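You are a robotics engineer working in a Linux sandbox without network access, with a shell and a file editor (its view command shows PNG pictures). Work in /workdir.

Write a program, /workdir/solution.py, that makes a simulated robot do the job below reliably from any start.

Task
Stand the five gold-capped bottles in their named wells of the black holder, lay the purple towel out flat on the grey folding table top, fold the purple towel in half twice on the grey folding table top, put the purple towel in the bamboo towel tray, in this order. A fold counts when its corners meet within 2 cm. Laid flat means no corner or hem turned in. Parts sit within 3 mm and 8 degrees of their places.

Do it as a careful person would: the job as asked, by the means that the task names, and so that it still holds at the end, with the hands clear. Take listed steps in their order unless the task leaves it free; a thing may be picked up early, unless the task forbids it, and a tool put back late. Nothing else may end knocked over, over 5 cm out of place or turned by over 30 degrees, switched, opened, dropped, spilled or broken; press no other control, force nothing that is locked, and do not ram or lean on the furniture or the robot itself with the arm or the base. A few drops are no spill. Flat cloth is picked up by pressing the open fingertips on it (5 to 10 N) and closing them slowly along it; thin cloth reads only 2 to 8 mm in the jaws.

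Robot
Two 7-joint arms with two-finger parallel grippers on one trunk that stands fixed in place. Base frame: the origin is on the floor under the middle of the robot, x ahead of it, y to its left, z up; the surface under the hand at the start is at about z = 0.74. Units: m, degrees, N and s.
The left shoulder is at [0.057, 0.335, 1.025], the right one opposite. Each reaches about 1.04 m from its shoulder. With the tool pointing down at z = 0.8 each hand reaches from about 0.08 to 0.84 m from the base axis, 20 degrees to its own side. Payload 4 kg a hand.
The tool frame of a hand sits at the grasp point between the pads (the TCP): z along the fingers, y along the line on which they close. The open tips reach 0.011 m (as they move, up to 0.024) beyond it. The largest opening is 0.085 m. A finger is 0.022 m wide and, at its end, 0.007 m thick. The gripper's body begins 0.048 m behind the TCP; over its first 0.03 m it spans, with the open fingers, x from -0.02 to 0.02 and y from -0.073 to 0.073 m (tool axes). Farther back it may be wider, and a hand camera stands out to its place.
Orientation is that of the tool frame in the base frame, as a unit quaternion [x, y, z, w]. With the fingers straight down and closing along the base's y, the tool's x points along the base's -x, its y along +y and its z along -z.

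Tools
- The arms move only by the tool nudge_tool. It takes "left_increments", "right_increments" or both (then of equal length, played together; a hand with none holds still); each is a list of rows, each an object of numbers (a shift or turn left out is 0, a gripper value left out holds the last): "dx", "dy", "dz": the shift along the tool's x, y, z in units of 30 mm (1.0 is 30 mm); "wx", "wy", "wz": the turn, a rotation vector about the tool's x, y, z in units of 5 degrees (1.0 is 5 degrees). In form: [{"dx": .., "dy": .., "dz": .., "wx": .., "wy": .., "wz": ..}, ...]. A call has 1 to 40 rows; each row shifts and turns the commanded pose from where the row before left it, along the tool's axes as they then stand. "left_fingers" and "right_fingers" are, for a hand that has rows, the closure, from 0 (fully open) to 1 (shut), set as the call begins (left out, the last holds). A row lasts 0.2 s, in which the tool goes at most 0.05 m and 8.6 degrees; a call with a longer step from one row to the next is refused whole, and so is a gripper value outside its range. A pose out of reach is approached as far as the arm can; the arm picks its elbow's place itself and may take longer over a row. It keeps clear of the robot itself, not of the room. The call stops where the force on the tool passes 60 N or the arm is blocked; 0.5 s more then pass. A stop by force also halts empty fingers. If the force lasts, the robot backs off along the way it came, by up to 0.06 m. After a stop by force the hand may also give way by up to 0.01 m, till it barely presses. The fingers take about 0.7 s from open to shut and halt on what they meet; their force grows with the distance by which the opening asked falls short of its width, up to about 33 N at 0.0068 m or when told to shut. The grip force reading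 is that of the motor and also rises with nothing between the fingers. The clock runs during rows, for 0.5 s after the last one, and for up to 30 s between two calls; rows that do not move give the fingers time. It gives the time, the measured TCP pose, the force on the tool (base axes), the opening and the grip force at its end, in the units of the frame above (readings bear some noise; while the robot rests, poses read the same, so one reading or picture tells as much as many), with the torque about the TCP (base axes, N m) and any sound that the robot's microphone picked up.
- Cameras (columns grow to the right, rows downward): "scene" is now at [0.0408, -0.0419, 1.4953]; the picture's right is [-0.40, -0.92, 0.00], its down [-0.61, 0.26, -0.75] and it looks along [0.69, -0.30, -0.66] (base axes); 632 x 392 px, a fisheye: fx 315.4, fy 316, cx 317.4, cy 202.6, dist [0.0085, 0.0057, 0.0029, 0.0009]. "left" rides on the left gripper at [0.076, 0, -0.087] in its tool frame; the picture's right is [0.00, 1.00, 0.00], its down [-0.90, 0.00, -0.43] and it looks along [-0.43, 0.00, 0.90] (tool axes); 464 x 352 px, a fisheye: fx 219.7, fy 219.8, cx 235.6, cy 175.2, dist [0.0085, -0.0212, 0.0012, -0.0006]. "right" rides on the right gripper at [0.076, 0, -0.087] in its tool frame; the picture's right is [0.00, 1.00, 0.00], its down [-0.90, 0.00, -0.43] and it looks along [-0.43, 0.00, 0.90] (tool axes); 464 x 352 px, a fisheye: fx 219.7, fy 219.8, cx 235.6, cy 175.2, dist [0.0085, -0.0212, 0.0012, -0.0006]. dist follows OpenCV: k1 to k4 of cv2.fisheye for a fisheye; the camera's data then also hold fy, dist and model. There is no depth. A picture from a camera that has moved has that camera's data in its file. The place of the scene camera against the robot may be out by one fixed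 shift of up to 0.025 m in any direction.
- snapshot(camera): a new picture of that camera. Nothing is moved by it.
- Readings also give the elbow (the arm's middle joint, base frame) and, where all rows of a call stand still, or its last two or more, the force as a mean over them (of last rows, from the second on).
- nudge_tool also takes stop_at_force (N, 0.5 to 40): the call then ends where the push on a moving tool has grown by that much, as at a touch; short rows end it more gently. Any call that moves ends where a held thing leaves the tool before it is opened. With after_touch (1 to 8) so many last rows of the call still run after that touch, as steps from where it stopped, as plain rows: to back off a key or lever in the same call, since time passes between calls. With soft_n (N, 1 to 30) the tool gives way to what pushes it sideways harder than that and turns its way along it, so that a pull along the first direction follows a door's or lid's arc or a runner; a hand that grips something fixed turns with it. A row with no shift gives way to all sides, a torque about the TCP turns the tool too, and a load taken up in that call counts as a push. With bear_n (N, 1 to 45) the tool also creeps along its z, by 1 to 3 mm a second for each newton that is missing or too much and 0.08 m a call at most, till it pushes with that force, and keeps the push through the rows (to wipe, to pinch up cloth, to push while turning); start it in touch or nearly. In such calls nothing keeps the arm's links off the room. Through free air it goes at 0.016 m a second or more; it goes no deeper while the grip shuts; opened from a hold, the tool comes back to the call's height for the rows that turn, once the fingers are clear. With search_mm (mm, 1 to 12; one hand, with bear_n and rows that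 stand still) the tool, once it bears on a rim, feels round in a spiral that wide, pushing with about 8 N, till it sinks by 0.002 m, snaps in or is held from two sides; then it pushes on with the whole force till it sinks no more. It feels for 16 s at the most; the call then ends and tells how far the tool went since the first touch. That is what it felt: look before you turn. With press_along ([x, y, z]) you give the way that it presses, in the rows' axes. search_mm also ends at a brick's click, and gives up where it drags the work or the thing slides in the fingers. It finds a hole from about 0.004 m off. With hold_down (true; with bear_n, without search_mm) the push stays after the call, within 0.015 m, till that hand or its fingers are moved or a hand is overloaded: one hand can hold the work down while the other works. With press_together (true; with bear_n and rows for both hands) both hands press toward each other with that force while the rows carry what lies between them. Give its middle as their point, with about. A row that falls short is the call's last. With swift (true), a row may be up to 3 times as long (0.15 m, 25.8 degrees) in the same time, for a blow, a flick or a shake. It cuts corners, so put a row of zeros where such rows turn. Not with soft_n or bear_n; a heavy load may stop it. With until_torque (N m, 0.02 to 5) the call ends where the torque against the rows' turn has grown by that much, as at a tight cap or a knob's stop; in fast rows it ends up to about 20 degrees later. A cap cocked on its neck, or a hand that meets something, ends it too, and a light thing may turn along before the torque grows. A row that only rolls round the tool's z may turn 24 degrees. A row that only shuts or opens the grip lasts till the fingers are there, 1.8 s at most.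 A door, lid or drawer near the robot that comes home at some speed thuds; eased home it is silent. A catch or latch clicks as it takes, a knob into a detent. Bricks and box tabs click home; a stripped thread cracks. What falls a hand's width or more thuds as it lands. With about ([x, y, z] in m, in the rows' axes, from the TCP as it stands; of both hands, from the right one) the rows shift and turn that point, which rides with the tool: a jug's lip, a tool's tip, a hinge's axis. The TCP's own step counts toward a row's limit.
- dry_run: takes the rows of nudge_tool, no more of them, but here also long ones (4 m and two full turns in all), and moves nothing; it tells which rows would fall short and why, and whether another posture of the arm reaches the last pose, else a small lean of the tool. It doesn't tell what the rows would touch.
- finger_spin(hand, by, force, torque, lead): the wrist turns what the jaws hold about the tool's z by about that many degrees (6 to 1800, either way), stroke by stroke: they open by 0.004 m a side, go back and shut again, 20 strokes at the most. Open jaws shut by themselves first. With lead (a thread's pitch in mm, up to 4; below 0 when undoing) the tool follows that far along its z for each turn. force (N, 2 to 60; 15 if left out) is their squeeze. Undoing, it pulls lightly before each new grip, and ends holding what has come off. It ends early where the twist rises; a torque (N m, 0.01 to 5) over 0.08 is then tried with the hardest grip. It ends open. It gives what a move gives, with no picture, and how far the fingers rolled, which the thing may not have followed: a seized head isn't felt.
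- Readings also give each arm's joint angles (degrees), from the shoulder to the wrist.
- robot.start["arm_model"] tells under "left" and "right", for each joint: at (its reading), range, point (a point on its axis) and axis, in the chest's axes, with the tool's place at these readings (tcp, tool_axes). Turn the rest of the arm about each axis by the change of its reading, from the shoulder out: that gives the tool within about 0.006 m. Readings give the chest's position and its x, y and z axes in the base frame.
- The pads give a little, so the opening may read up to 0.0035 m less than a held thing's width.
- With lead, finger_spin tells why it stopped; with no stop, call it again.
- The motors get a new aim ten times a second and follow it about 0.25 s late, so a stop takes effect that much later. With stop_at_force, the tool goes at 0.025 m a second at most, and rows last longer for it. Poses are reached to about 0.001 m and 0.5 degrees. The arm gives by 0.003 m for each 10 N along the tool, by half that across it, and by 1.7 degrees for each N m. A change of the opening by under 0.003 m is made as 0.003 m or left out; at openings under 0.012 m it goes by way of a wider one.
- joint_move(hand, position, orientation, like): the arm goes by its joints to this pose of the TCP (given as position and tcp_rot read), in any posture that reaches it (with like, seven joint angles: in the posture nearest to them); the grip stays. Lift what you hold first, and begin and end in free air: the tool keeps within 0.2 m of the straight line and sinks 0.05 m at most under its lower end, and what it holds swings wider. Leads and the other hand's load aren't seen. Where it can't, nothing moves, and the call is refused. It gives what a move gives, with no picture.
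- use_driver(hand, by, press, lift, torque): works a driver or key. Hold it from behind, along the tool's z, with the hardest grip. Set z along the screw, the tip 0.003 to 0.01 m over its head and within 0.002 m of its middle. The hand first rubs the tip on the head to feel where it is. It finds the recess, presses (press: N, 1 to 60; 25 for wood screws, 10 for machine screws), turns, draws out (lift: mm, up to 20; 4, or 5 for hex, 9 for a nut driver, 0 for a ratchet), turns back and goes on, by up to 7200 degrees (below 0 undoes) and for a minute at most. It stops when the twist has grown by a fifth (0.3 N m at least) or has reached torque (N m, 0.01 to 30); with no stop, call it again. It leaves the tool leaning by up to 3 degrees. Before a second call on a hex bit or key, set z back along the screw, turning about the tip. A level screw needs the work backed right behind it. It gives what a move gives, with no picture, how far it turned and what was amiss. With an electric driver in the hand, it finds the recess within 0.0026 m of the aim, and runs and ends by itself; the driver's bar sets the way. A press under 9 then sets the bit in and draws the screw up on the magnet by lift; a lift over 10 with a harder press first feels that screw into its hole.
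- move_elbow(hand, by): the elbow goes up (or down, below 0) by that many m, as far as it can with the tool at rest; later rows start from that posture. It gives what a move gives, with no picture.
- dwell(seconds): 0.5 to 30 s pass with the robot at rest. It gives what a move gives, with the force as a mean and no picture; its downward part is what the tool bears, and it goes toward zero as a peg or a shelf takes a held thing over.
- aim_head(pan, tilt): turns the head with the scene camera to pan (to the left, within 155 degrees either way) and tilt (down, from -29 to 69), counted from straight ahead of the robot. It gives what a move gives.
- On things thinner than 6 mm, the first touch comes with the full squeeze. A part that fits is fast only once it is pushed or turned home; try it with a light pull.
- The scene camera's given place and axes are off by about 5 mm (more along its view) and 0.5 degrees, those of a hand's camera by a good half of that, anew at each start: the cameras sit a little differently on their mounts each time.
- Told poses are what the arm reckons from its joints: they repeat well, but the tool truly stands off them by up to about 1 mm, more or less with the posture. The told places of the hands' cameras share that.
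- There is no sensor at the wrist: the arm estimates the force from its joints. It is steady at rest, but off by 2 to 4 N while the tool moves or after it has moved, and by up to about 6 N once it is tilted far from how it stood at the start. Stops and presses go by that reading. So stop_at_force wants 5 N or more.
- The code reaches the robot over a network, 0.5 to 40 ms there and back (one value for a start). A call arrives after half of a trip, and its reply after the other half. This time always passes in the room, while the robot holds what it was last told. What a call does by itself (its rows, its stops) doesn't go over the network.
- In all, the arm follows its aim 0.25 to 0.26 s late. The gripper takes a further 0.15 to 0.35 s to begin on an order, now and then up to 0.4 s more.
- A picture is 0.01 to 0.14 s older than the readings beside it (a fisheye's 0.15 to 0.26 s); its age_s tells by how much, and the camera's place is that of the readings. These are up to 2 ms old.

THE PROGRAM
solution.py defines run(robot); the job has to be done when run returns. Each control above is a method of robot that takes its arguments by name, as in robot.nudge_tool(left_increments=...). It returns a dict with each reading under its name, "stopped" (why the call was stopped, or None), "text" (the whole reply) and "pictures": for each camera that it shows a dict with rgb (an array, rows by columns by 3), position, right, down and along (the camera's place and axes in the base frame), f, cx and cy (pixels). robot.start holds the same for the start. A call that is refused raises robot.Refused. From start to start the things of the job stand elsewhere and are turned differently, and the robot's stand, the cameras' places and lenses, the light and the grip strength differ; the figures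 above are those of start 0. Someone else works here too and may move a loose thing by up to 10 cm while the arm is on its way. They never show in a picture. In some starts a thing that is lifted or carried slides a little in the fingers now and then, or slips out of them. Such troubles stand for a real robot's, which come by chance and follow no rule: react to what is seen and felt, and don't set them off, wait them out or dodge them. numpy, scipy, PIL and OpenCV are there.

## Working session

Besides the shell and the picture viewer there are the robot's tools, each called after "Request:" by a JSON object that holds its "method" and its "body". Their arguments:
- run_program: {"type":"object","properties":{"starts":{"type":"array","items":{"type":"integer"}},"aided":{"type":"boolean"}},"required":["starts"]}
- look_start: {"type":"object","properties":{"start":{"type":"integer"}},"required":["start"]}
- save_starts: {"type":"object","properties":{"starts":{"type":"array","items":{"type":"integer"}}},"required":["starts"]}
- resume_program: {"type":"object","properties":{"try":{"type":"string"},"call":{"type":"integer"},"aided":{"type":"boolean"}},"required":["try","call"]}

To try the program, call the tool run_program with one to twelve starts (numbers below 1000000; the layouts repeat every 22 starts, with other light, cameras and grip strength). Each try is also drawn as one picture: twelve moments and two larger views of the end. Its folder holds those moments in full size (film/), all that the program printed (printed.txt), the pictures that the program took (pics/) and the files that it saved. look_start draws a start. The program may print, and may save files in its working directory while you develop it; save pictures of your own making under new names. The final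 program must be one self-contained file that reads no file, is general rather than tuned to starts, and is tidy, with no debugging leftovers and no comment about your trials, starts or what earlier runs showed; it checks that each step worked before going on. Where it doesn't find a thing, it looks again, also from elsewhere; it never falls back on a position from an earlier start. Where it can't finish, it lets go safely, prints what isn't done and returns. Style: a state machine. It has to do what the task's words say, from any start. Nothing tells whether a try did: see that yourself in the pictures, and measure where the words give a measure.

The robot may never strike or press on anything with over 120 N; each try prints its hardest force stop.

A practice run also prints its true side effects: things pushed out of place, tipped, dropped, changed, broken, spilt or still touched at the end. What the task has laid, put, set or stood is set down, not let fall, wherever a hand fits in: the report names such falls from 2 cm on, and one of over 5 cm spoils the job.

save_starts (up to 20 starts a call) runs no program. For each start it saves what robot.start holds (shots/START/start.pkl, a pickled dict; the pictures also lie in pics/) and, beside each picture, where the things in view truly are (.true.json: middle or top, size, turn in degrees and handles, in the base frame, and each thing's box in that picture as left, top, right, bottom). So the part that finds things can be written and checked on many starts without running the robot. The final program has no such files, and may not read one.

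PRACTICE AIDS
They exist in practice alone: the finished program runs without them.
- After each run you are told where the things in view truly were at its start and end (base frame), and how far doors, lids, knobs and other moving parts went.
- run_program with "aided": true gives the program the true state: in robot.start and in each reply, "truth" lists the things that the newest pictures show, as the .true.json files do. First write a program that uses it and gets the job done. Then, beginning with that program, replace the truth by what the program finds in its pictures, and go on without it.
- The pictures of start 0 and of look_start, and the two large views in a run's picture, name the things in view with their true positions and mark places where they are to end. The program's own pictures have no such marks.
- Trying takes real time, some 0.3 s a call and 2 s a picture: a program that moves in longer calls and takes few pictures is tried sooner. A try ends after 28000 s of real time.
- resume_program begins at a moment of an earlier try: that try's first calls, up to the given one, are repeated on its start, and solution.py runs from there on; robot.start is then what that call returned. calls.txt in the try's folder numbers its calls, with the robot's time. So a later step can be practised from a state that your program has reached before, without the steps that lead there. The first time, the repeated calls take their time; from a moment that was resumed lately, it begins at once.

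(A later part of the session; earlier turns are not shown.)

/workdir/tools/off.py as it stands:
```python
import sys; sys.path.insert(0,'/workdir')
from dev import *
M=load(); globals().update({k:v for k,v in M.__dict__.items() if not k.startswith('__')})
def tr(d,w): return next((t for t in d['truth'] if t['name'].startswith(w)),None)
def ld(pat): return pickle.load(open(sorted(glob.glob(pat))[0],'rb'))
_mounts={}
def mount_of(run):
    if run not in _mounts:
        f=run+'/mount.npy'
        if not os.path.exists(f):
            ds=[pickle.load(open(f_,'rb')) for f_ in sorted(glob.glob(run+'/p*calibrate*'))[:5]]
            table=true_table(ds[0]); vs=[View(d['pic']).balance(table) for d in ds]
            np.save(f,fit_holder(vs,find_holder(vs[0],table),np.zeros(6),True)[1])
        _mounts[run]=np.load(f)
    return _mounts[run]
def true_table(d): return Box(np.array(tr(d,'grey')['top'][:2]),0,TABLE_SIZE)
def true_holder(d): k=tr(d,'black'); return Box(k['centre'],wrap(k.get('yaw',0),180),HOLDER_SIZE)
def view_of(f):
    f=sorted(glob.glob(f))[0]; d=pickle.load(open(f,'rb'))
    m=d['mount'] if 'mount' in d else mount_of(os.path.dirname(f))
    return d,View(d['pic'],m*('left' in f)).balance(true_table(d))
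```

```bash
cd /workdir; cat src/m_job.py
```

```text
# ---------------------------------------------------------------------------------------------
# The job
# ---------------------------------------------------------------------------------------------

CLEAR_Z = 0.88          # a TCP this high passes over everything on the table
GRASP_HEIGHT = 0.049    # of the TCP over the foot of a standing bottle
BOTTLE_OPENING = 0.046
HEM_SPAN = 0.276        # between the fingertips, with a hem held taut
FIRST_FOLD_GOAL = {LEFT: (-0.031, -0.008), RIGHT: (-0.036, 0.03)}
MAX_VISITS = 30


def swept(waypoints):
    return np.concatenate([np.linspace(a, b, 30) for a, b in zip(waypoints, waypoints[1:])])


class Job:
    """The states. Each one returns the next, or None at the end."""

    def __init__(self, robot):
        self.robot = robot
        self.arms = Arms(robot)
        self.mount = np.zeros(6)
        self.table = self.tray = self.holder = self.wells = None
        self.wanted, self.bottles, self.bottle_name = [], {}, None
        self.undone = ["bottles in their wells", "towel laid flat", "first fold", "second fold",
                       "towel in the tray"]
        self.work_spot = self.work_room = self.room = None
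        self.view = self.towel = self.towel_centre = self.plan = None
        self.idle_spreads, self.last_cover = 0, None
        self.chance = np.random.default_rng(0)
        self.resume = self.survey
        self.setbacks = collections.Counter()

    def run(self, state):
        visits = collections.Counter()
        while state and visits[state] < MAX_VISITS:
            visits[state] += 1
            try:
                state = state()
            except (Setback, self.robot.Refused) as trouble:
                print(f"{state.__name__}: {trouble}")
                state = self.recover
        self.finish()

    def done(self, step):
        if step in self.undone:
            self.undone.remove(step)

    # --- Looking -----------------------------------------------------------------------------

    def park(self, hands):
        """Take the hands aside, out of the way of the cameras and of each other."""
        sides = {LEFT: self.arms.pose[LEFT][1] + 0.05, RIGHT: -0.64}
        if self.table:
            sides = {LEFT: self.table.centre[1] + 0.6, RIGHT: min(self.table.centre[1] - 0.45, -0.64)}
        aside = {hand: pose_at((0.36, sides[hand]), 1.02, SIDE[hand] * YAW_MIDDLE) for hand in hands}
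        if any(norm((aside[hand] - self.arms.pose[hand])[:3]) > 0.02 for hand in hands):
            self.arms.travel(aside, CLEAR_Z + 0.05)

    def scene(self):
        view = View(self.robot.snapshot(camera="scene")["pictures"]["scene"])
        return view.balance(self.table) if self.table else view

    def picture(self, hand=LEFT):
        picture = self.robot.snapshot(camera=hand)["pictures"][hand]
        return View(picture, self.mount * (hand == LEFT)).balance(self.table)

    def look_from(self, xy, height, yaw, opening=FULL_OPENING):
        self.arms.travel({LEFT: viewpoint(xy, height, yaw)}, CLEAR_Z, opening=opening, rest=2)
        return self.picture()

    def locate_holder(self, view):
        """Measure the holder in this view, where it was or anywhere else."""
        holder, _ = fit_holder([view], self.holder, self.mount)
        if holder is None or read_labels(view, holder) != self.wells:
            guess = find_holder(view, self.table)
            holder = guess and fit_holder([view], guess, self.mount)[0]
        if holder is None or read_labels(view, holder) != self.wells:
            return False
        self.holder = holder
        return True

    # --- Getting ready -----------------------------------------------------------------------

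    def survey(self):
        self.park(HANDS)
        for pan, tilt in ((-15, 52), (-30, 58), (0, 48), (-40, 50), (15, 55)):
            self.robot.aim_head(pan=pan, tilt=tilt)
            view = self.scene()
            self.table = find_table(view)
            if self.table:
                view.balance(self.table)
                self.tray, self.holder = find_tray(view, self.table), find_holder(view, self.table)
                if self.tray and self.holder:
                    self.overview = view
                    return self.calibrate
        print("The table with the tray and the holder is not to be seen.")
        return None

    def calibrate(self):
        """Find the holder and the error of the camera's mount from views of unlike direction."""
        views = [self.look_from(self.holder.centre, 0.36, 180)]
        holder = find_holder(views[0], self.table)
        if holder is None:
            raise Setback("the holder is not where it was seen")
        for along, yaw in ((0.09, 180), (-0.09, 180), (-0.03, 90), (0.0, 10)):
            views.append(self.look_from(holder.place((0, along)), 0.21, yaw))
        holder, mount = fit_holder(views, holder, self.mount, calibrate=True)
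        self.wells = holder and read_labels(place_camera(views[-1], mount), holder)
        if not self.wells:
            raise Setback("the views of the holder do not agree")
        self.holder, self.mount = holder, mount
        self.table = fit_table([place_camera(view, mount) for view in views], self.table)
        return self.check_wells

    # --- Bottles -----------------------------------------------------------------------------

    def check_wells(self):
        self.resume, self.bottle_name = self.check_wells, None
        for height in (0.22, 0.42, 0.22):
            view = self.look_from(self.holder.place((-0.04, 0)), height, 180)
            expected = self.holder.centre
            if self.locate_holder(view) and height < 0.3 and norm(self.holder.centre - expected) < 0.03:
                break
        else:
            return self.survey
        finder = BottleFinder(view, self.table, self.holder)
        self.wanted = []
        for name, index in self.wells.items():
            place = Bottle(well_centre(self.holder, index), self.holder.yaw, WELL_FLOOR_Z)
            bottle = finder.near(name, place)
            if bottle is None or norm(bottle.centre - place.centre) > 0.005:
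                self.wanted.append(name)
        if self.wanted:
            return self.find_bottles
        self.done("bottles in their wells")
        return self.find_work_spot

    def find_bottles(self):
        """Look down on the table, where they were last and all round, till all are found."""
        spots = [self.holder.place((-0.17, 0.07))]
        spots += [self.bottles[name].centre for name in self.wanted if name in self.bottles]
        spots += [self.holder.place(local) for local in
                  ((-0.27, 0.07), (0.0, 0.0), (-0.15, -0.15), (0.15, 0.05), (0.05, -0.2))]
        found, visited = {}, []
        while spots and len(found) < len(self.wanted):
            spot = spots.pop(0)
            if any(norm(spot - earlier) < 0.06 for earlier in visited):
                continue
            visited.append(spot)
            finder = BottleFinder(self.look_from(spot, 0.33, 100), self.table, self.holder)
            for name in set(self.wanted) - set(found):
                bottle = finder.search(name)
                if bottle and norm(bottle.centre - spot) < (0.08 if bottle.lying else 0.18):
                    found[name] = bottle
                elif bottle:
                    spots.insert(0, bottle.centre)
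        self.bottles = found
        if not found:
            print("Not found:", ", ".join(self.wanted), "bottle")
            return self.find_work_spot
        self.bottle_name = min(found, key=lambda name: (
            self.setbacks[name] // 2, found[name].lying, self.in_the_way(name),
            self.holder.distance(found[name].centre)))
        return self.pick_up_fallen if found[self.bottle_name].lying else self.pick_bottle

    def route(self, name):
        """From a bottle to the front of its well and into it."""
        well = well_centre(self.holder, self.wells[name])
        return [self.bottles[name].centre, well - 0.05 * direction(self.holder.yaw), well]

    def gap_to_others(self, name, points):
        gaps = [other.distance(points).min() for key, other in self.bottles.items() if key != name]
        for key in set(self.wells) - set(self.wanted):
            gaps.append(norm(points - well_centre(self.holder, self.wells[key])).min())
        return min(gaps, default=1.0)

    def in_the_way(self, name):
        return self.gap_to_others(name, swept(self.route(name))) < 0.039

    def bottle_grasp(self, name, yaws, z):
        """Of the grasps at these yaws, the one with room for the fingers and the least lean."""
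        bottle, options = self.bottles[name], []
        for yaw, lean in itertools.product(yaws, np.arange(-30, 31, 3)):
            pose = pose_at(bottle.centre, z, yaw, direction(yaw) * lean)
            if not strain(LEFT, pose):
                jaws = swept([bottle.centre + 0.045 * side * direction(yaw + 90) for side in (1, -1)])
                room = min(self.gap_to_others(name, jaws), 0.04)
                liked = YAW_MIDDLE + 90 * (self.setbacks[name] % 2)
                options.append((abs(lean) + abs(yaw - liked) / 20 - 1000 * room, len(options), pose))
        if not options:
            raise Setback(f"the {name} bottle is out of reach")
        return min(options)[2]

    def hover_over_bottle(self, grasp_height, period):
        """Measure the chosen bottle from just above it, and give the pose for its grasp."""
        name = self.bottle_name
        bottle = self.bottles[name]
        z = bottle.foot_z + grasp_height
        grasp = self.bottle_grasp(name, usable_yaws(LEFT, bottle.yaw, period), z)
        hover = shifted(grasp, z=bottle.foot_z + 0.11 - z)
        self.arms.travel({LEFT: hover}, CLEAR_Z, opening=BOTTLE_OPENING, rest=2)
        bottle = BottleFinder(self.picture(), self.table, self.holder).near(name, bottle)
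        if bottle is None:
            raise Setback(f"the {name} bottle is not where it was seen")
        self.bottles[name] = bottle
        grasp = self.bottle_grasp(name, [grasp[3] + wrap(bottle.yaw - grasp[3], period)], z)
        self.arms.move({LEFT: shifted(grasp, z=hover[2] - z)})
        return grasp

    def close_on_bottle(self):
        self.arms.set_opening([LEFT], 0.0)
        if not self.holds_bottle():
            self.arms.set_opening([LEFT], BOTTLE_OPENING)
            raise Setback("the jaws did not close on the bottle's sides")

    def holds_bottle(self):
        return abs(self.arms.opening(LEFT) - BOTTLE_WIDTH) < 0.002

    def pick_bottle(self):
        grasp = self.hover_over_bottle(GRASP_HEIGHT, 90)
        if self.arms.move({LEFT: grasp}, step=0.01, stop_at_force=8):
            raise Setback("the fingers met something above the bottle")
        self.close_on_bottle()
        return self.insert_bottle

    def over_well(self, grasp, foot_z):
        """The pose that holds the grasped bottle square over its well, jaws across the row."""
        index = self.wells[self.bottle_name]
        yaws = usable_yaws(LEFT, self.holder.yaw + 90, 180)
        yaw = min(yaws, key=lambda option: abs(option - grasp[3]))
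        return pose_at(well_centre(self.holder, index), foot_z + GRASP_HEIGHT, yaw,
                       turned(grasp[4:], yaw - grasp[3]))

    def insert_bottle(self):
        name, arms = self.bottle_name, self.arms
        grasp = arms.pose[LEFT]
        low = self.bottles[name].foot_z == TABLE_Z and not self.in_the_way(name)
        foot_z = TABLE_Z + (BODY_HEIGHT + 0.007 if low else BOTTLE_HEIGHT + 0.018)
        above = self.over_well(grasp, foot_z)
        front = shifted(above, self.route(name)[1] - above[:2])
        arms.move({LEFT: shifted(grasp, z=above[2] - grasp[2])}, step=0.015)
        arms.move({LEFT: front}, step=0.025, lean_freely=True, rest=2)
        holder, _ = fit_holder([self.picture()], self.holder, self.mount)
        if holder is None or norm(holder.centre - self.holder.centre) > 0.004:
            if not self.locate_holder(self.look_from(self.holder.centre, 0.3, above[3], None)):
                raise Setback("the holder is not where it was seen")
            above = self.over_well(grasp, TABLE_Z + BOTTLE_HEIGHT + 0.018)
        arms.move({LEFT: above}, step=0.025)
        for offset in (0.0, 0.003, -0.003, 0.006, -0.006):
            aside = offset * direction(above[3])
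            clear, entered, seated = (shifted(self.over_well(grasp, z), aside) for z in
                                      (HOLDER_TOP_Z + 0.008, HOLDER_TOP_Z - 0.007, WELL_FLOOR_Z + 0.001))
            arms.move({LEFT: clear}, step=0.012)
            if not arms.move({LEFT: entered}, step=0.0025, stop_at_force=11):
                break
            arms.shift([LEFT], z=0.008)
        else:
            raise Setback(f"the {name} bottle did not go into its well")
        arms.move({LEFT: seated}, step=0.003, stop_at_force=14)
        arms.set_opening([LEFT], 0.04)
        arms.shift([LEFT], z=0.055, step=0.02)
        self.bottles[name] = Bottle(seated[:2], self.holder.yaw, WELL_FLOOR_Z)
        return self.check_wells

    def spare_spot(self):
        """A place on the table with room all round, within easy reach of the left hand."""
        grid, room = free_room(self.overview, self.table)
        towel = find_towel(self.overview, self.table, cell=0.003)
        for distance in (-self.table.distance(grid.points), towel.box.distance(grid.points) if towel else 1):
            room = np.minimum(room, distance)
        for name, bottle in self.bottles.items():
            if name != self.bottle_name:
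                room = np.minimum(room, norm(grid.points - bottle.centre) - 0.04)
        reach = norm(grid.points - SHOULDER[LEFT][:2])
        return grid.best(10 * np.minimum(room, 0.1) - abs(reach - 0.64) + 0.2 * grid.points[..., 0])

    def set_down(self, pose):
        """Lower what the left hand holds till it rests, let go and draw back."""
        self.arms.move({LEFT: shifted(pose, z=0.018)}, step=0.015)
        self.arms.move({LEFT: shifted(pose, z=-0.008)}, step=0.004, stop_at_force=6)
        self.arms.set_opening([LEFT], BOTTLE_OPENING)
        back = -0.06 * tool_axis(pose)
        self.arms.shift([LEFT], back[:2], back[2], step=0.02)

    def pick_up_fallen(self):
        """Lay a fallen bottle on the spare spot with its cap toward the robot."""
        bottle, spot = self.bottles[self.bottle_name], self.spare_spot()
        if norm(bottle.centre - spot) < 0.03 and abs(wrap(bottle.yaw - 195)) < 15:
            return self.stand_up_fallen
        turn = wrap(195 - bottle.yaw)
        grasp = self.hover_over_bottle(0.027, 180)
        self.arms.move({LEFT: shifted(grasp, z=0.035)}, step=0.015)
        self.arms.move({LEFT: grasp}, step=0.005, stop_at_force=6)
        self.close_on_bottle()
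        yaw = min(usable_yaws(LEFT, grasp[3] + turn, 360), default=YAW_MIDDLE,
                  key=lambda option: abs(option - grasp[3]))
        height = self.arms.pose[LEFT][2] - bottle.foot_z
        down = pose_at(spot, TABLE_Z + height, yaw, turned(grasp[4:], yaw - grasp[3]))
        self.arms.travel({LEFT: shifted(down, z=0.05)}, CLEAR_Z - 0.02, step=0.025)
        self.set_down(within_reach(LEFT, down))
        self.bottles[self.bottle_name] = Bottle(spot, 195, lying=True)
        return self.find_bottles

    def stand_up_fallen(self):
        """Take the bottle slantwise, swing the hand through a right angle and set it on its foot."""
        name, slant = self.bottle_name, 30.0
        view = self.look_from(self.bottles[name].centre, 0.2, 100)
        bottle = BottleFinder(view, self.table, self.holder).near(name, self.bottles[name])
        if bottle is None:
            raise Setback(f"the {name} bottle is not where it was seen")
        yaw = wrap(bottle.yaw - 180)
        grasp = pose_at(bottle.centre - 0.009 * direction(yaw), TABLE_Z + 0.029, yaw,
                        slant * direction(yaw))
        self.arms.travel({LEFT: shifted(grasp, z=0.05)}, CLEAR_Z, opening=BOTTLE_OPENING)
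        self.arms.move({LEFT: grasp}, step=0.01, rest=1)
        self.close_on_bottle()
        outward = heading(bottle.centre - SHOULDER[LEFT][:2])
        upright = pose_at(bottle.centre, TABLE_Z + BODY_HEIGHT / 2 + 0.009, outward + 180,
                          (90 - slant) * direction(outward))
        self.arms.move({LEFT: [shifted(grasp, z=0.04), shifted(upright, z=0.04)]}, step=0.02,
                       lean_freely=True)
        self.set_down(upright)
        return self.find_bottles
```

```bash
cd /workdir; cat src/n_towel.py src/z_end.py; cat exp.py; cat tools/t8.py; cat tools/fake.py
```

```text
    # --- Handling cloth ----------------------------------------------------------------------

    def holds_cloth(self, hand):
        return 0.0012 < self.arms.opening(hand) < 0.024

    def pinch(self, grips):
        """Press the open fingertips on the cloth, close them along it and lift it a little."""
        arms = self.arms
        opening = max(grip.pinch.opening for grip in grips.values())
        arms.travel({hand: shifted(grip.pose, z=0.05) for hand, grip in grips.items()}, CLEAR_Z,
                    opening=opening)
        arms.move({hand: shifted(grip.pose, z=0.008) for hand, grip in grips.items()}, step=0.012)
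        arms.shift(grips, rest=4, bear_n=7)
        strokes = int(np.ceil(opening / 0.026))
        for left in reversed(range(strokes)):
            arms.move({hand: shifted(arms.pose[hand], grip.travel / strokes)
                       for hand, grip in grips.items()}, step=0.005, bear_n=7)
            arms.set_opening(grips, opening * left / strokes, rest=1 if left else 3, bear_n=7)
        arms.shift(grips, z=0.012, step=0.006, rest=1)
        if not all(map(self.holds_cloth, grips)):
            raise Setback("the fingers caught no cloth")

    def release(self, hands, opening=0.04):
        self.arms.set_opening(hands, opening)
        self.arms.shift(hands, z=0.08, step=0.02, lean_freely=True)

    def lower_cloth(self, hands):
        """Bring what the hands still hold down on the work spot, and let go of it."""
        paths = {}
        for hand in hands:
            pose = self.arms.pose[hand]
            over = pose_at(self.work_spot + (0.0, SIDE[hand] * 0.12 * (len(hands) - 1)), pose[2], pose[3])
            paths[hand] = [over, shifted(over, z=TABLE_Z + 0.055 - over[2])]
        if max(self.arms.pose[hand][2] for hand in hands) > TABLE_Z + 0.07:
            self.arms.move(paths, step=0.03, lean_freely=True)
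        self.release(hands)

    def measure_towel(self, height=0.48, z=TOWEL_Z):
        """Look down on the towel, and again from elsewhere till all of it shows."""
        self.park([RIGHT])
        spots = [self.towel_centre, self.work_spot, self.tray.centre, self.table.place((0.0, -0.3))]
        self.towel = None
        for attempt in range(5):
            self.view = self.look_from(spots[0], height + 0.02 * attempt, 180)
            self.towel = find_towel(self.view, self.table, z)
            if self.towel is None:
                spots.append(spots.pop(0))
            elif self.towel.whole and norm(self.towel.box.centre - spots[0]) < height / 6:
                break
            else:
                spots[0] = self.towel.box.centre
        if self.towel is None:
            raise Setback("the towel is not to be seen")
        self.towel_centre = self.towel.box.centre

    def clearance(self, points):
        """How far points on the table are from its edge and from any thing but the towel."""
        grid, room = self.room
        return np.min([grid.read(room, points), self.tray.distance(points),
                       self.holder.distance(points) - 0.04, 0.015 - self.table.distance(points)], 0)

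    # --- Laying the towel flat ---------------------------------------------------------------

    def find_work_spot(self):
        """Choose the free place for the flat towel that the hands reach best."""
        self.resume = self.find_work_spot
        self.park(HANDS)
        view = self.scene()
        self.tray = find_tray(view, self.table) or self.tray
        towel = find_towel(view, self.table, cell=0.003)
        grid, room = free_room(view, self.table)
        score = 3 * room.clip(0, 0.21) + room.clip(0, 0.26) - 0.1 * abs(grid.points[..., 0] - 0.53)
        score -= 5 * (self.table.distance(grid.points) + 0.205).clip(0)
        for hand in HANDS:
            near, far = (norm(grid.points + np.array([way, SIDE[hand]]) * TOWEL_SIDE / 2
                              - SHOULDER[hand][:2]) for way in (-1, 1))
            score -= 0.5 * (far - 0.77).clip(0) + 2 * (far - 0.82).clip(0) + 3 * (0.31 - near).clip(0)
        self.work_spot = grid.best(score)
        self.work_room = grid.read(room, self.work_spot[None])[0]
        self.towel_centre = towel.box.centre if towel else self.work_spot
        return self.look_at_towel

    def look_at_towel(self):
        self.resume = self.look_at_towel
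        self.measure_towel()
        self.room = free_room(self.view, self.table)
        tray = find_tray(self.view, self.table) or self.tray
        moved, self.tray = norm(tray.centre - self.tray.centre) > 0.035, tray
        if moved:
            return self.find_work_spot
        corners = self.towel.flat_corners()
        if corners is not None:
            self.done("towel laid flat")
            self.plan = self.plan_first_fold(corners)
            if self.plan:
                return self.fold_once
        idle = self.last_cover is not None and self.towel.cover < min(self.last_cover + 0.04, 0.93)
        self.idle_spreads = self.idle_spreads + 1 if idle else 0
        self.plan = self.plan_spread() if self.idle_spreads < 2 else None
        self.last_cover = self.towel.cover if self.plan else None
        return self.spread if self.plan else self.shake_out

    def plan_spread(self):
        """The grips on the likeliest hem that both hands can take at once, or None."""
        options = []
        for left, right, doubt in self.towel.hems():
            cost, grips = hem_grips({LEFT: left, RIGHT: right}, self.clearance)
            just_laid = self.last_cover and max(left.point[0], right.point[0]) < self.work_spot[0] - 0.1
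            if doubt < 13 and grips:
                options.append((doubt + cost + self.chance.random() + 4 * bool(just_laid), grips))
        for _, grips in sorted(options, key=lambda option: option[0]):
            paths = {hand: [within_reach(hand, shifted(grip.pose, z=0.15)), grip.pose]
                     for hand, (grip, _) in grips.items()}
            if self.arms.can_follow(paths):
                return grips
        return None

    def shake_out(self):
        """Hang the towel from one corner and draw it out along the table."""
        end = self.work_spot + (0.0, min(0.17, self.work_room - 0.1))
        start = end - (0.0, 0.44)
        options = []
        for hand, corner in itertools.product(HANDS, self.towel.corners):
            hanging = within_reach(hand, pose_at(start, TABLE_Z + 0.48, 0.0))
            for cost, grip in corner_grips(hand, corner, self.clearance):
                trailing = wrap(grip.yaw - 90 - grip.inward - SIDE[hand] * YAW_MIDDLE)
                cost += corner.doubt + (norm(hanging[4:]) / 30) ** 2 + (abs(trailing) > 90)
                yaw = SIDE[hand] * YAW_MIDDLE + np.clip(trailing, -90, 90)
                options.append((cost + self.chance.random(), hand, grip, yaw))
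        if not options:
            raise Setback("no corner of the towel is within reach")
        _, hand, grip, yaw = min(options, key=lambda option: option[0])
        self.park(set(HANDS) - {hand})
        self.pinch({hand: grip})
        self.arms.move({hand: [pose_at(grip.held, TABLE_Z + 0.3, grip.yaw),
                               pose_at((grip.held + start) / 2, TABLE_Z + 0.49, (grip.yaw + yaw) / 2),
                               pose_at(start, TABLE_Z + 0.49, yaw)]},
                       step=0.03, lean_freely=True, rest=5)
        self.arms.move({hand: [pose_at(start + (0.0, 0.05), TABLE_Z + 0.43, yaw),
                               pose_at(end, TABLE_Z + 0.04, yaw)]}, step=0.02, lean_freely=True)
        self.release([hand])
        self.towel_centre = (start + end) / 2
        return self.look_at_towel

    def spread(self):
        """Hang the towel from both ends of a hem and lay it down, drawing it toward the robot."""
        arms = self.arms

        def held(ahead, height, apart):
            return {hand: pose_at(self.work_spot + (ahead, SIDE[hand] * apart / 2), TABLE_Z + height, yaw)
                    for hand, (_, yaw) in self.plan.items()}

        def through(*stations):
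            return {hand: [station[hand] for station in stations] for hand in HANDS}

        def apart():
            return norm(tip_of(arms.pose[LEFT]) - tip_of(arms.pose[RIGHT]))

        self.pinch({hand: grip for hand, (grip, _) in self.plan.items()})
        slack = min(apart() - 0.015, HEM_SPAN - 0.015)
        lifted = {hand: shifted(arms.pose[hand], z=0.12) for hand in HANDS}
        arms.move(through(lifted, held(0.22, 0.36, slack)), step=0.03, lean_freely=True)
        arms.move(held(0.22, 0.36, HEM_SPAN), step=0.003, lean_freely=True, stop_at_force=7)
        span = min(apart(), HEM_SPAN)
        arms.move(held(0.22, 0.36, span), lean_freely=True, rest=3)
        arms.move(through(held(0.2, 0.32, span), held(0.08, 0.25, span), held(-0.08, 0.07, span),
                          held(-0.128, 0.04, span)), step=0.02, lean_freely=True)
        arms.set_opening(HANDS, 0.04)
        arms.move({hand: [shifted(arms.pose[hand], (-0.02, SIDE[hand] * 0.02), height) for height in (0.01, 0.06)]
                   for hand in HANDS}, step=0.015, lean_freely=True)
        self.towel_centre = self.work_spot
        return self.look_at_towel

    # --- Folding -----------------------------------------------------------------------------

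    def plan_first_fold(self, corners):
        """The grips and arcs that take the near corners to the far ones, or None if there are none."""
        ahead = wrap(self.towel.box.yaw, 90)
        local = Box(corners.mean(0), ahead, 0).local(corners)
        plan = {}
        for hand in HANDS:
            side = SIDE[hand]
            near, far = (corners[np.argmax(local @ (way, side))] for way in (-1, 1))
            goal = far + turned(FIRST_FOLD_GOAL[hand], ahead)
            plan[hand] = plan_fold(hand, CORNER_PINCH, near, ahead - side * 45, goal, 0.02, side * 90)
        fits = abs(ahead) < 15 and all(plan.values()) and self.clearance(corners).min() > 0.03
        return plan if fits else None

    def fold_once(self):
        ahead = wrap(self.towel.box.yaw, 90)
        self.last_cover = None
        self.pinch({hand: grip for hand, (grip, _) in self.plan.items()})
        self.arms.move({hand: arc for hand, (_, arc) in self.plan.items()}, step=0.02, rest=2)
        self.arms.set_opening(HANDS, 0.04)
        self.arms.move({hand: shifted(self.arms.pose[hand], turned((0.03, SIDE[hand] * 0.015), ahead), 0.04)
                        for hand in HANDS}, step=0.015, lean_freely=True)
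        self.towel_centre = self.towel_centre + TOWEL_SIDE / 4 * direction(ahead)
        return self.check_first_fold

    def check_first_fold(self):
        self.measure_towel(0.36, TOWEL_Z + 0.005)
        box = self.towel.frame()
        if not (0.14 < box.size[0] < 0.185 and 0.3 < box.size[1] < 0.345):
            return self.look_at_towel
        self.done("first fold")
        return self.fold_twice

    def fold_twice(self):
        box = self.towel.frame()
        pinch = V['pinch2']
        point = box.place(box.size * (0.5, -0.5) - (V['from_far'], 0.0))
        depth = pinch.inset + (pinch.opening - pinch.thickness) / 2
        goal = point + turned((V['dx'], TOWEL_SIDE - depth + V['dy']), box.yaw)
        for tilt in V['tilts']:
            plan = plan_fold(RIGHT, pinch, point, box.yaw + 90, goal, V['h'], 0, tilt)
            if plan:
                break
        if not plan:
            raise Setback("the folded towel is out of reach")
        self.park([LEFT])
        self.pinch({RIGHT: plan[0]})
        self.arms.move({RIGHT: plan[1]}, step=0.02, rest=2)
        self.arms.set_opening([RIGHT], V['open'])
        self.arms.shift([RIGHT], V['comb2'][0] * direction(box.yaw + 90), V['comb2'][1], step=0.008, lean_freely=True)
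        self.towel_centre = box.place((0.0, TOWEL_SIDE / 4))
        return self.check_second_fold

    def check_second_fold(self):
        self.measure_towel(0.3, TOWEL_Z + 0.01)
        if not (0.14 < self.towel.box.size.min() and self.towel.box.size.max() < 0.2):
            return self.look_at_towel
        self.done("second fold")
        return self.stow

    # --- Into the tray -----------------------------------------------------------------------

    def stow(self):
        """Lift the towel by an edge and lay it in the tray."""
        box = self.towel.frame()
        hand, way, pinch = V['carry']
        reach = norm(box.size) / 2 if way % 90 else box.size[way // 90 % 2] / 2
        plan = plan_transfer(hand, pinch, box.place(reach * direction(way)), box.yaw + way + 180, 2 * reach, self.tray)
        if not plan:
            raise Setback("the folded towel is out of reach")
        grip, over, down, inward = plan
        self.park(set(HANDS) - {hand})
        self.pinch({hand: grip})
        self.arms.move({hand: over}, step=0.02, lean_freely=True, rest=3)
        self.scene()
        self.arms.move({hand: down}, step=0.01, rest=2)
        self.arms.set_opening([hand], 0.05)
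        self.arms.shift([hand], -0.01 * direction(inward), 0.06, step=0.01, lean_freely=True)
        self.towel_centre = self.tray.centre
        return self.check_tray

    def check_tray(self):
        self.measure_towel(0.3, TRAY_FLOOR_Z + 0.013)
        self.done("towel in the tray")
        return None
    # --- Trouble and the end -----------------------------------------------------------------

    def let_go(self):
        """Put down whatever the hands hold, and lift them clear."""
        arms = self.arms
        arms.shift([LEFT], rest=1)
        pose = arms.pose[LEFT]
        if self.bottle_name:
            self.setbacks[self.bottle_name] += 1
            self.bottles[self.bottle_name] = Bottle(pose[:2], 0.0)
        if self.bottle_name and self.holds_bottle():
            down = within_reach(LEFT, pose_at(self.spare_spot(), TABLE_Z + GRASP_HEIGHT, *pose[3:4], pose[4:]))
            arms.travel({LEFT: shifted(down, z=0.05)}, CLEAR_Z + 0.01, step=0.025)
            self.set_down(down)
            self.bottles[self.bottle_name] = Bottle(down[:2], 0.0)
        self.bottle_name = None
        holding = [hand for hand in HANDS if self.holds_cloth(hand)]
        if holding:
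            self.lower_cloth(holding)
        arms.set_opening(HANDS, BOTTLE_OPENING)
        for hand in HANDS:
            if arms.pose[hand][2] < CLEAR_Z:
                arms.move({hand: shifted(arms.pose[hand], z=CLEAR_Z - arms.pose[hand][2])},
                          step=0.02, lean_freely=True)
            arms.untangle(hand)

    def recover(self):
        self.let_go()
        return self.resume

    def finish(self):
        try:
            self.let_go()
            self.park(HANDS)
        except (Setback, self.robot.Refused) as trouble:
            print("Could not take the hands aside:", trouble)
        print("Not done: " + "; ".join(self.undone) if self.undone else "The job is done.")


def run(robot):
    job = Job(robot)
    job.run(job.survey)
"""dev-only: shared set-up of the towel experiments"""
import sys
sys.path.insert(0,'/workdir')
from dev import *
M=load()
def setup(robot,bottles=False):
    R=Proxy(robot)
    if not bottles: M.Job.check_wells=lambda self: self.find_work_spot
    O=lambda: np.array([*R.J.work_spot,0.74])
    def extra(J,n):
        if n=='find_work_spot': log('   spot',J.work_spot,J.work_room,'table',J.table.centre)
        if n in('look_at_towel','check_first_fold','check_second_fold','check_tray') and J.towel:
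            R.towel('   ',O()); b=J.towel.frame()
            log('    seen cover',round(J.towel.cover,3),'box',mm(b.centre-J.work_spot),mm(b.size),round(b.yaw,1),'corners',[(mm(c.point-J.work_spot),round(float(c.doubt),1)) for c in J.towel.corners])
    def hook(k,r):
        if R.tag in('shake_out','spread','fold_once','fold_twice','stow','unfold'):
            hs=[h for h in M.HANDS if h+'_increments' in k]; t=R.thing('purple')
            tips={h:M.pose_from(r[h+'_position'],M.Rotation.from_quat(r[h+'_tcp_rot']),0) for h in hs}
            log(f'      [{R.n}]',*[f"{h[0]} {mm(M.tip_of(p)-O())} y{p[3]:.0f} l{np.round(p[4:]).astype(int).tolist()} w{r[h+'_grip_width']*1000:.1f} F{np.round(r[h+'_force']).astype(int).tolist()}".replace(', ',',') for h,p in tips.items()],str(mm(np.array(t['own_corners'])-O())).replace(', ',',') if t else '')
    R.hook=hook
    return R,extra
from off import *
import glob,re
from rc import cycles,f,worst,rot
ST={'f1':('check_first_fold',.748),'f2':('check_second_fold',.753),'tr':('check_tray',.758)}
def outline(r):
    st,z=ST[r['kind']]; fn=sorted(x for x in glob.glob(r['dir']+f'/p*_{st}_left.pkl') if int(re.search(r'/p(\d+)_',x).group(1))<=r['n'])[-1]
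    d=pickle.load(open(fn,'rb')); t=true_table(d); return find_towel(View(d['pic'],d.get('mount',np.zeros(6))).balance(t),t,z)
out={k:[] for k in ST}; m=lambda *a: f(np.array(a)*1e3)
for c in cycles(sys.argv[1]):
    if 'f1' not in c: continue
    o=outline(c['f1']); y=o.frame().yaw; P=c['f1']['P']; flat=np.array(c['f1a']['flat'])
    over=[o.reach(y,y+e)-flat[i]@direction(y) for e,i in((90,0),(-90,3))]
    out['f1'].append(f"{max(np.hypot(*(P[1]-P[0])[:2]),np.hypot(*(P[2]-P[3])[:2])):3.0f} {c['f1']['start']}/{c['f1']['n']} B-A {f(rot(P[1]-P[0],y))} C-D {f(rot(P[2]-P[3],y))} | over {m(*over)} len {m(o.length(y,y+90),o.length(y,y-90),o.length(y+90,y))} recess {m(o.recess(y,y+90,.028),o.recess(y,y-90,.028))} mid {m(o.recess(y,y+90,.08,.11,.2))} left {m(o.recess(y+90,y,.04))}")
    for k in('f2','tr'):
        if k not in c: continue
        q=outline(c[k]); w=y if k=='f2' else q.frame().yaw; P=c[k]['P']; Q=rot(P,w)
        out[k].append(f"{worst(P):3.0f} {c[k]['start']}/{c[k]['n']} {f(Q[:3]-Q[3]):30s} true recess {f([Q[:,0].max()-Q[0,0],Q[0,1]-Q[:,1].min()]):8s} | recess {m(q.recess(w,w-90,.07),q.recess(w-90,w,.07)):8s} len {m(q.length(w,w-90),q.length(w-90,w))}"+(f" over {m(q.reach(w,w-90)-o.reach(w,w-90),q.reach(w-90,w)-o.reach(w-90,w))}" if k=='f2' else ''))
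for k in out: print(k); print('\n'.join(sorted(out[k])))
"""kinematic stand-in for the robot, to catch plain errors offline"""
import sys,pickle,glob,numpy as np
sys.path.insert(0,'/workdir')
from scipy.spatial.transform import Rotation as Ro
class Fake:
    class Refused(Exception): pass
    def __init__(s,run):
        s.files=sorted(glob.glob(f'/workdir/runs/{run}/p*.pkl')); d=pickle.load(open(s.files[0],'rb')); s.r=dict(d['r']); s.r['truth']=d['truth']; s.r['text']=''; s.start=dict(s.r); s.k=0
    def reply(s): s.r['stopped']=None; return dict(s.r)
    def nudge_tool(s,**k):
        for h in('left','right'):
            rows=k.get(h+'_increments')
            if rows is None: continue
            assert 1<=len(rows)<=40
            p=np.array(s.r[h+'_position']); R=Ro.from_quat(s.r[h+'_tcp_rot'])
            for w in rows:
                d=np.array([w['dx'],w['dy'],w['dz']])*.03; t=np.array([w['wx'],w['wy'],w['wz']])*5
                assert np.linalg.norm(d)<=.05 and np.linalg.norm(t)<=8.6,(d,t)
                p=p+R.apply(d); R=R*Ro.from_rotvec(t,degrees=True)
            s.r[h+'_position']=p.tolist(); s.r[h+'_tcp_rot']=R.as_quat().tolist()
            if h+'_fingers' in k: s.r[h+'_grip_width']=max(.004,.0853*(1-k[h+'_fingers']))
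        s.r['t']+=.2*len(k.get('left_increments') or k.get('right_increments'))+.5
        return s.reply()
    def dry_run(s,**k): return {}
    def aim_head(s,**k): return s.reply()
    def joint_move(s,**k): return s.reply()
    def snapshot(s,camera):
        import inspect
        names=[f.function for f in inspect.stack()]
        c=[f for f in s.files if f.endswith(camera+'.pkl') and any('_'+n+'_'+camera in f for n in names)] or [f for f in s.files if f.endswith(camera+'.pkl')]
        if 'calibrate' in names: f=c[s.k%len(c)]; s.k+=1
        else: f=c[-1]
        d=pickle.load(open(f,'rb')); s.r['truth']=d['truth']
        return {'pictures':{camera:d['pic']},'truth':d['truth']}
if __name__=='__main__':
    import os,tempfile; os.chdir(tempfile.mkdtemp()); import solution; solution.run(Fake(sys.argv[1]))
```

```bash
cd /workdir/tools; python t8.py 029 2>&1 | cut -c1-170 | head -100
```

```text
f1
  8 268/68 B-A [3,-4] C-D [-8,0] | over [-5,7] len [160,154,331] recess [0,10] mid [4] left [0]
 11 266/50 B-A [0,-11] C-D [-2,-7] | over [1,-1] len [160,157,322] recess [0,0] mid [0] left [0]
 13 272/106 B-A [10,-8] C-D [1,-2] | over [9,-1] len [156,158,323] recess [0,0] mid [0] left [9]
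 13 272/189 B-A [-2,-10] C-D [-11,-7] | over [0,1] len [157,158,328] recess [5,8] mid [6] left [8]
 13 275/50 B-A [-5,-13] C-D [-5,-8] | over [1,-1] len [159,156,327] recess [0,0] mid [5] left [4]
 14 243/174 B-A [-12,-8] C-D [-8,-7] | over [15,3] len [155,156,323] recess [13,7] mid [8] left [0]
 15 267/68 B-A [3,-13] C-D [-8,-13] | over [-5,3] len [160,156,333] recess [0,7] mid [5] left [7]
 16 268/169 B-A [7,-14] C-D [-8,-6] | over [-3,5] len [160,156,329] recess [0,8] mid [5] left [9]
 16 270/105 B-A [13,-10] C-D [-3,-7] | over [10,2] len [156,157,325] recess [0,0] mid [0] left [10]
 16 277/118 B-A [-8,-14] C-D [-6,-7] | over [0,-1] len [158,157,327] recess [8,8] mid [12] left [7]
 17 280/68 B-A [13,-11] C-D [-9,-4] | over [4,-2] len [161,157,328] recess [0,4] mid [0] left [7]
 17 285/144 B-A [7,-16] C-D [-3,-11] | over [6,0] len [150,156,332] recess [0,0] mid [0] left [12]
 19 264/152 B-A [9,-17] C-D [-12,-8] | over [3,0] len [161,157,328] recess [0,0] mid [8] left [13]
 21 264/69 B-A [4,-15] C-D [-18,-10] | over [-6,10] len [152,158,333] recess [0,0] mid [0] left [15]
 21 270/208 B-A [-9,-19] C-D [-7,-9] | over [-1,-2] len [158,157,328] recess [6,9] mid [10] left [7]
 23 243/73 B-A [16,-16] C-D [-4,-9] | over [22,-2] len [159,156,330] recess [0,4] mid [0] left [10]
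 37 280/151 B-A [34,-13] C-D [0,-3] | over [29,4] len [171,155,322] recess [0,0] mid [0] left [8]
 63 277/50 B-A [35,-53] C-D [-47,-18] | over [28,-1] len [164,142,314] recess [5,0] mid [73] left [0]
 73 267/169 B-A [64,-36] C-D [26,-28] | over [43,30] len [182,163,308] recess [0,0] mid [0] left [0]
f2
 14 268/184 [[-9,-5],[-3,-14],[-9,-7]]     true recess [9,9]    | recess [0,6]    len [160,172] over [5,-1]
 14 280/83 [[-13,-3],[-5,-13],[-6,-8]]    true recess [13,11]  | recess [4,11]   len [161,171] over [-2,2]
 16 267/83 [[-5,-5],[-3,-11],[-9,-13]]    true recess [5,8]    | recess [0,6]    len [162,169] over [4,-7]
 16 272/204 [[-4,6],[-9,-9],[-11,-8]]      true recess [4,15]   | recess [0,9]    len [163,170] over [4,0]
 17 243/189 [[-1,-4],[-5,-16],[-8,-7]]     true recess [1,12]   | recess [0,8]    len [164,172] over [8,7]
 17 272/121 [[-10,-6],[4,-17],[1,-3]]      true recess [13,10]  | recess [8,6]    len [162,165] over [5,10]
 17 285/159 [[-14,-3],[0,-13],[-3,-10]]    true recess [14,10]  | recess [5,6]    len [159,174] over [5,2]
 21 270/120 [[-16,-2],[3,-11],[-3,-7]]     true recess [19,9]   | recess [13,8]   len [161,169] over [5,1]
 21 275/65 [[-6,-6],[-9,-19],[-3,-9]]     true recess [6,13]   | recess [0,16]   len [165,173] over [0,7]
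 24 264/84 [[-23,-8],[-15,-16],[-15,-15]] true recess [23,8]   | recess [9,5]    len [161,174] over [-3,-3]
 27 277/133 [[-6,-22],[-13,-24],[-6,-7]]   true recess [6,2]    | recess [0,0]    len [165,168] over [1,15]
 29 268/83 [[-9,-20],[-7,-28],[-2,-2]]    true recess [9,8]    | recess [0,0]    len [162,174] over [2,14]
 31 270/223 [[-5,-29],[-10,-29],[-7,-8]]   true recess [5,0]    | recess [0,0]    len [163,172] over [2,16]
 32 266/65 [[-3,-25],[-3,-32],[-1,-8]]    true recess [3,7]    | recess [0,7]    len [161,174] over [2,24]
 34 280/166 [[-28,-19],[1,-26],[0,-3]]     true recess [30,7]   | recess [28,5]   len [174,170] over [4,16]
 36 264/167 [[-12,-32],[-5,-35],[-11,-8]]  true recess [12,4]   | recess [0,0]    len [159,174] over [-1,20]
 38 243/88 [[-24,-30],[-4,-32],[-1,-11]]  true recess [24,3]   | recess [6,0]    len [159,171] over [0,18]
tr
 14 280/102 [[-7,6],[-3,-7],[-4,-1]]       true recess [7,13]   | recess [0,12]   len [162,166]
 14 285/178 [[-8,0],[0,-12],[-4,-10]]      true recess [8,12]   | recess [7,10]   len [162,167]
 16 267/102 [[1,4],[-2,-7],[-9,-8]]        true recess [0,12]   | recess [0,12]   len [164,164]
 17 272/140 [[-3,12],[6,-2],[2,0]]         true recess [9,15]   | recess [7,14]   len [162,164]
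 18 275/82 [[1,6],[-7,-10],[-1,-3]]       true recess [0,16]   | recess [0,17]   len [164,166]
 18 277/152 [[3,-6],[-10,-13],[-4,3]]      true recess [0,7]    | recess [0,8]    len [165,162]
 19 243/107 [[-18,-7],[-2,-11],[-4,5]]     true recess [18,5]   | recess [13,7]   len [160,162]
 19 270/139 [[-14,5],[2,-5],[-3,-3]]       true recess [16,10]  | recess [14,10]  len [162,162]
 20 272/223 [[1,14],[-6,-1],[-10,-3]]      true recess [0,17]   | recess [0,14]   len [163,160]
 21 264/103 [[-20,-5],[-11,-13],[-15,-15]] true recess [20,9]   | recess [11,8]   len [168,167]
 21 270/242 [[1,-13],[-9,-19],[-6,-4]]     true recess [0,5]    | recess [0,6]    len [163,164]
 24 268/203 [[-3,24],[-2,14],[-9,15]]      true recess [3,24]   | recess [0,19]   len [160,156]
 26 266/84 [[2,-14],[-1,-23],[-1,3]]      true recess [0,9]    | recess [0,12]   len [163,170]
 26 268/102 [[-5,-12],[-5,-25],[0,-1]]     true recess [5,13]   | recess [0,10]   len [162,171]
 26 280/185 [[-20,-4],[2,-18],[2,-2]]      true recess [22,14]  | recess [24,13]  len [171,169]
 27 243/208 [[-2,27],[-7,14],[-10,18]]     true recess [2,27]   | recess [0,21]   len [164,160]
 27 264/186 [[-5,-16],[-1,-27],[-11,-6]]   true recess [5,11]   | recess [0,9]    len [160,170]
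```

```bash
cd /workdir; ls runs | tail -15; ls runs/029_start283 | head -8; grep -n "REFUSED\|PRINT" runs/029_start283/log.txt | head -8 | cut -c1-300; grep -n -B12 -m1 "would meet" runs/029_start283/log.txt | cut -c1-260; cat tools/lg.py
```

```text
028_start251
028_start254
028_start257
029_start243
029_start264
029_start266
029_start267
029_start268
029_start270
029_start272
029_start275
029_start277
029_start280
029_start283
029_start285
calls.txt
film
film.png
log.txt
p003_survey_scene.pkl
p005_calibrate_left.pkl
p007_calibrate_left.pkl
p009_calibrate_left.pkl
18:PRINT spread: the fingers caught no cloth
21:PRINT recover: a pose was out of reach
24:PRINT recover: a pose was out of reach
27:PRINT recover: a pose was out of reach
30:PRINT recover: a pose was out of reach
33:PRINT recover: a pose was out of reach
36:PRINT recover: a pose was out of reach
39:PRINT recover: a pose was out of reach
8-    seen cover 0.301 box [224, 173] [178, 154] -18.1 corners [[[97, 181], 0.9], [[308, 101], 10.8], [[312, 133], 3.4], [[345, 240], 5.5], [[167, 256], 3.6]]
9-[18 t=34 real=66] > spread 
10-      [19] l [118,176,51] y91 l[4,-9] w52.6 F[-2,0,0] r [310,78,51] y159 l[21,-12] w52.6 F[1,0,-1] [[347,244,5],[261,166,2],[306,80,3],[100,180,3]]
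11-      [20] l [117,174,9] y91 l[4,-9] w52.6 F[-1,-1,0] r [309,79,11] y159 l[21,-12] w52.6 F[0,-1,-1] [[347,244,5],[261,166,2],[306,80,3],[100,180,3]]
12-      [21] l [119,172,-1] y91 l[4,-9] w52.9 F[-2,2,6] r [315,77,3] y159 l[21,-12] w52.9 F[-1,0,6] [[347,244,5],[261,166,2],[306,80,3],[100,179,6]]
13-      [22] l [129,171,-1] y91 l[4,-9] w52.9 F[-5,0,7] r [312,69,3] y159 l[22,-12] w52.9 F[2,2,5] [[347,244,5],[261,166,2],[308,78,3],[112,175,6]]
14-      [23] l [132,170,2] y91 l[5,-9] w25.9 F[-1,-2,7] r [313,70,5] y159 l[22,-11] w26.3 F[1,3,7] [[347,244,5],[261,166,2],[300,67,3],[122,175,6]]
15-      [24] l [142,170,1] y91 l[4,-9] w26.6 F[-6,1,7] r [309,59,5] y159 l[22,-11] w26.3 F[1,3,6] [[347,244,5],[261,166,2],[298,64,3],[132,175,6]]
16-      [25] l [147,171,2] y90 l[5,-10] w3.6 F[0,0,8] r [308,57,4] y159 l[22,-12] w0.0 F[-1,3,6] [[347,244,5],[261,166,2],[294,63,3],[146,176,8]]
17-      [26] l [143,172,5] y90 l[4,-9] w3.6 F[-2,0,-2] r [306,53,8] y159 l[21,-12] w0.0 F[-1,0,-1] [[347,244,5],[261,166,2],[294,61,6],[143,177,10]]
18-PRINT spread: the fingers caught no cloth
19-[26 t=53 real=125] > recover 
20:[29] STOP None ['left hand out of reach, approached as far as the arm can: row 3 (row 3: the arm would meet the other arm; short by 0.016 m and 0.0 degrees)']
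"""lg.py run [regex of states]: compact log of all starts of a run"""
import sys,glob,re
pat=sys.argv[2] if len(sys.argv)>2 else None
for d in sorted(glob.glob(f'/workdir/runs/{sys.argv[1]}*')):
    print('==',d.split('/')[-1]); st=''; line=''
    for l in open(d+'/log.txt'):
        l=l.rstrip().replace(', ',',')
        m=re.match(r'\[(\d+) t=(\d+) real=(\d+)\] > (\w+)',l)
        if m: st=m.group(4); last=m
        if pat:
            if re.search(pat,st): print(re.sub(' +',' ',l)[:230])
        elif m:
            if st not in('look_at_towel','survey','calibrate','check_wells'): line+=f' {st}@{m.group(1)}'
        elif 'seen cover' in l: line+=' c'+l.split()[2]
        elif 'PRINT' in l or 'DRY' in l or 'REFUSED' in l or 'Error' in l: line+=' <'+l[:90]+'>'
    if not pat: print(line,f't={last.group(2)} real={last.group(3)}')
```

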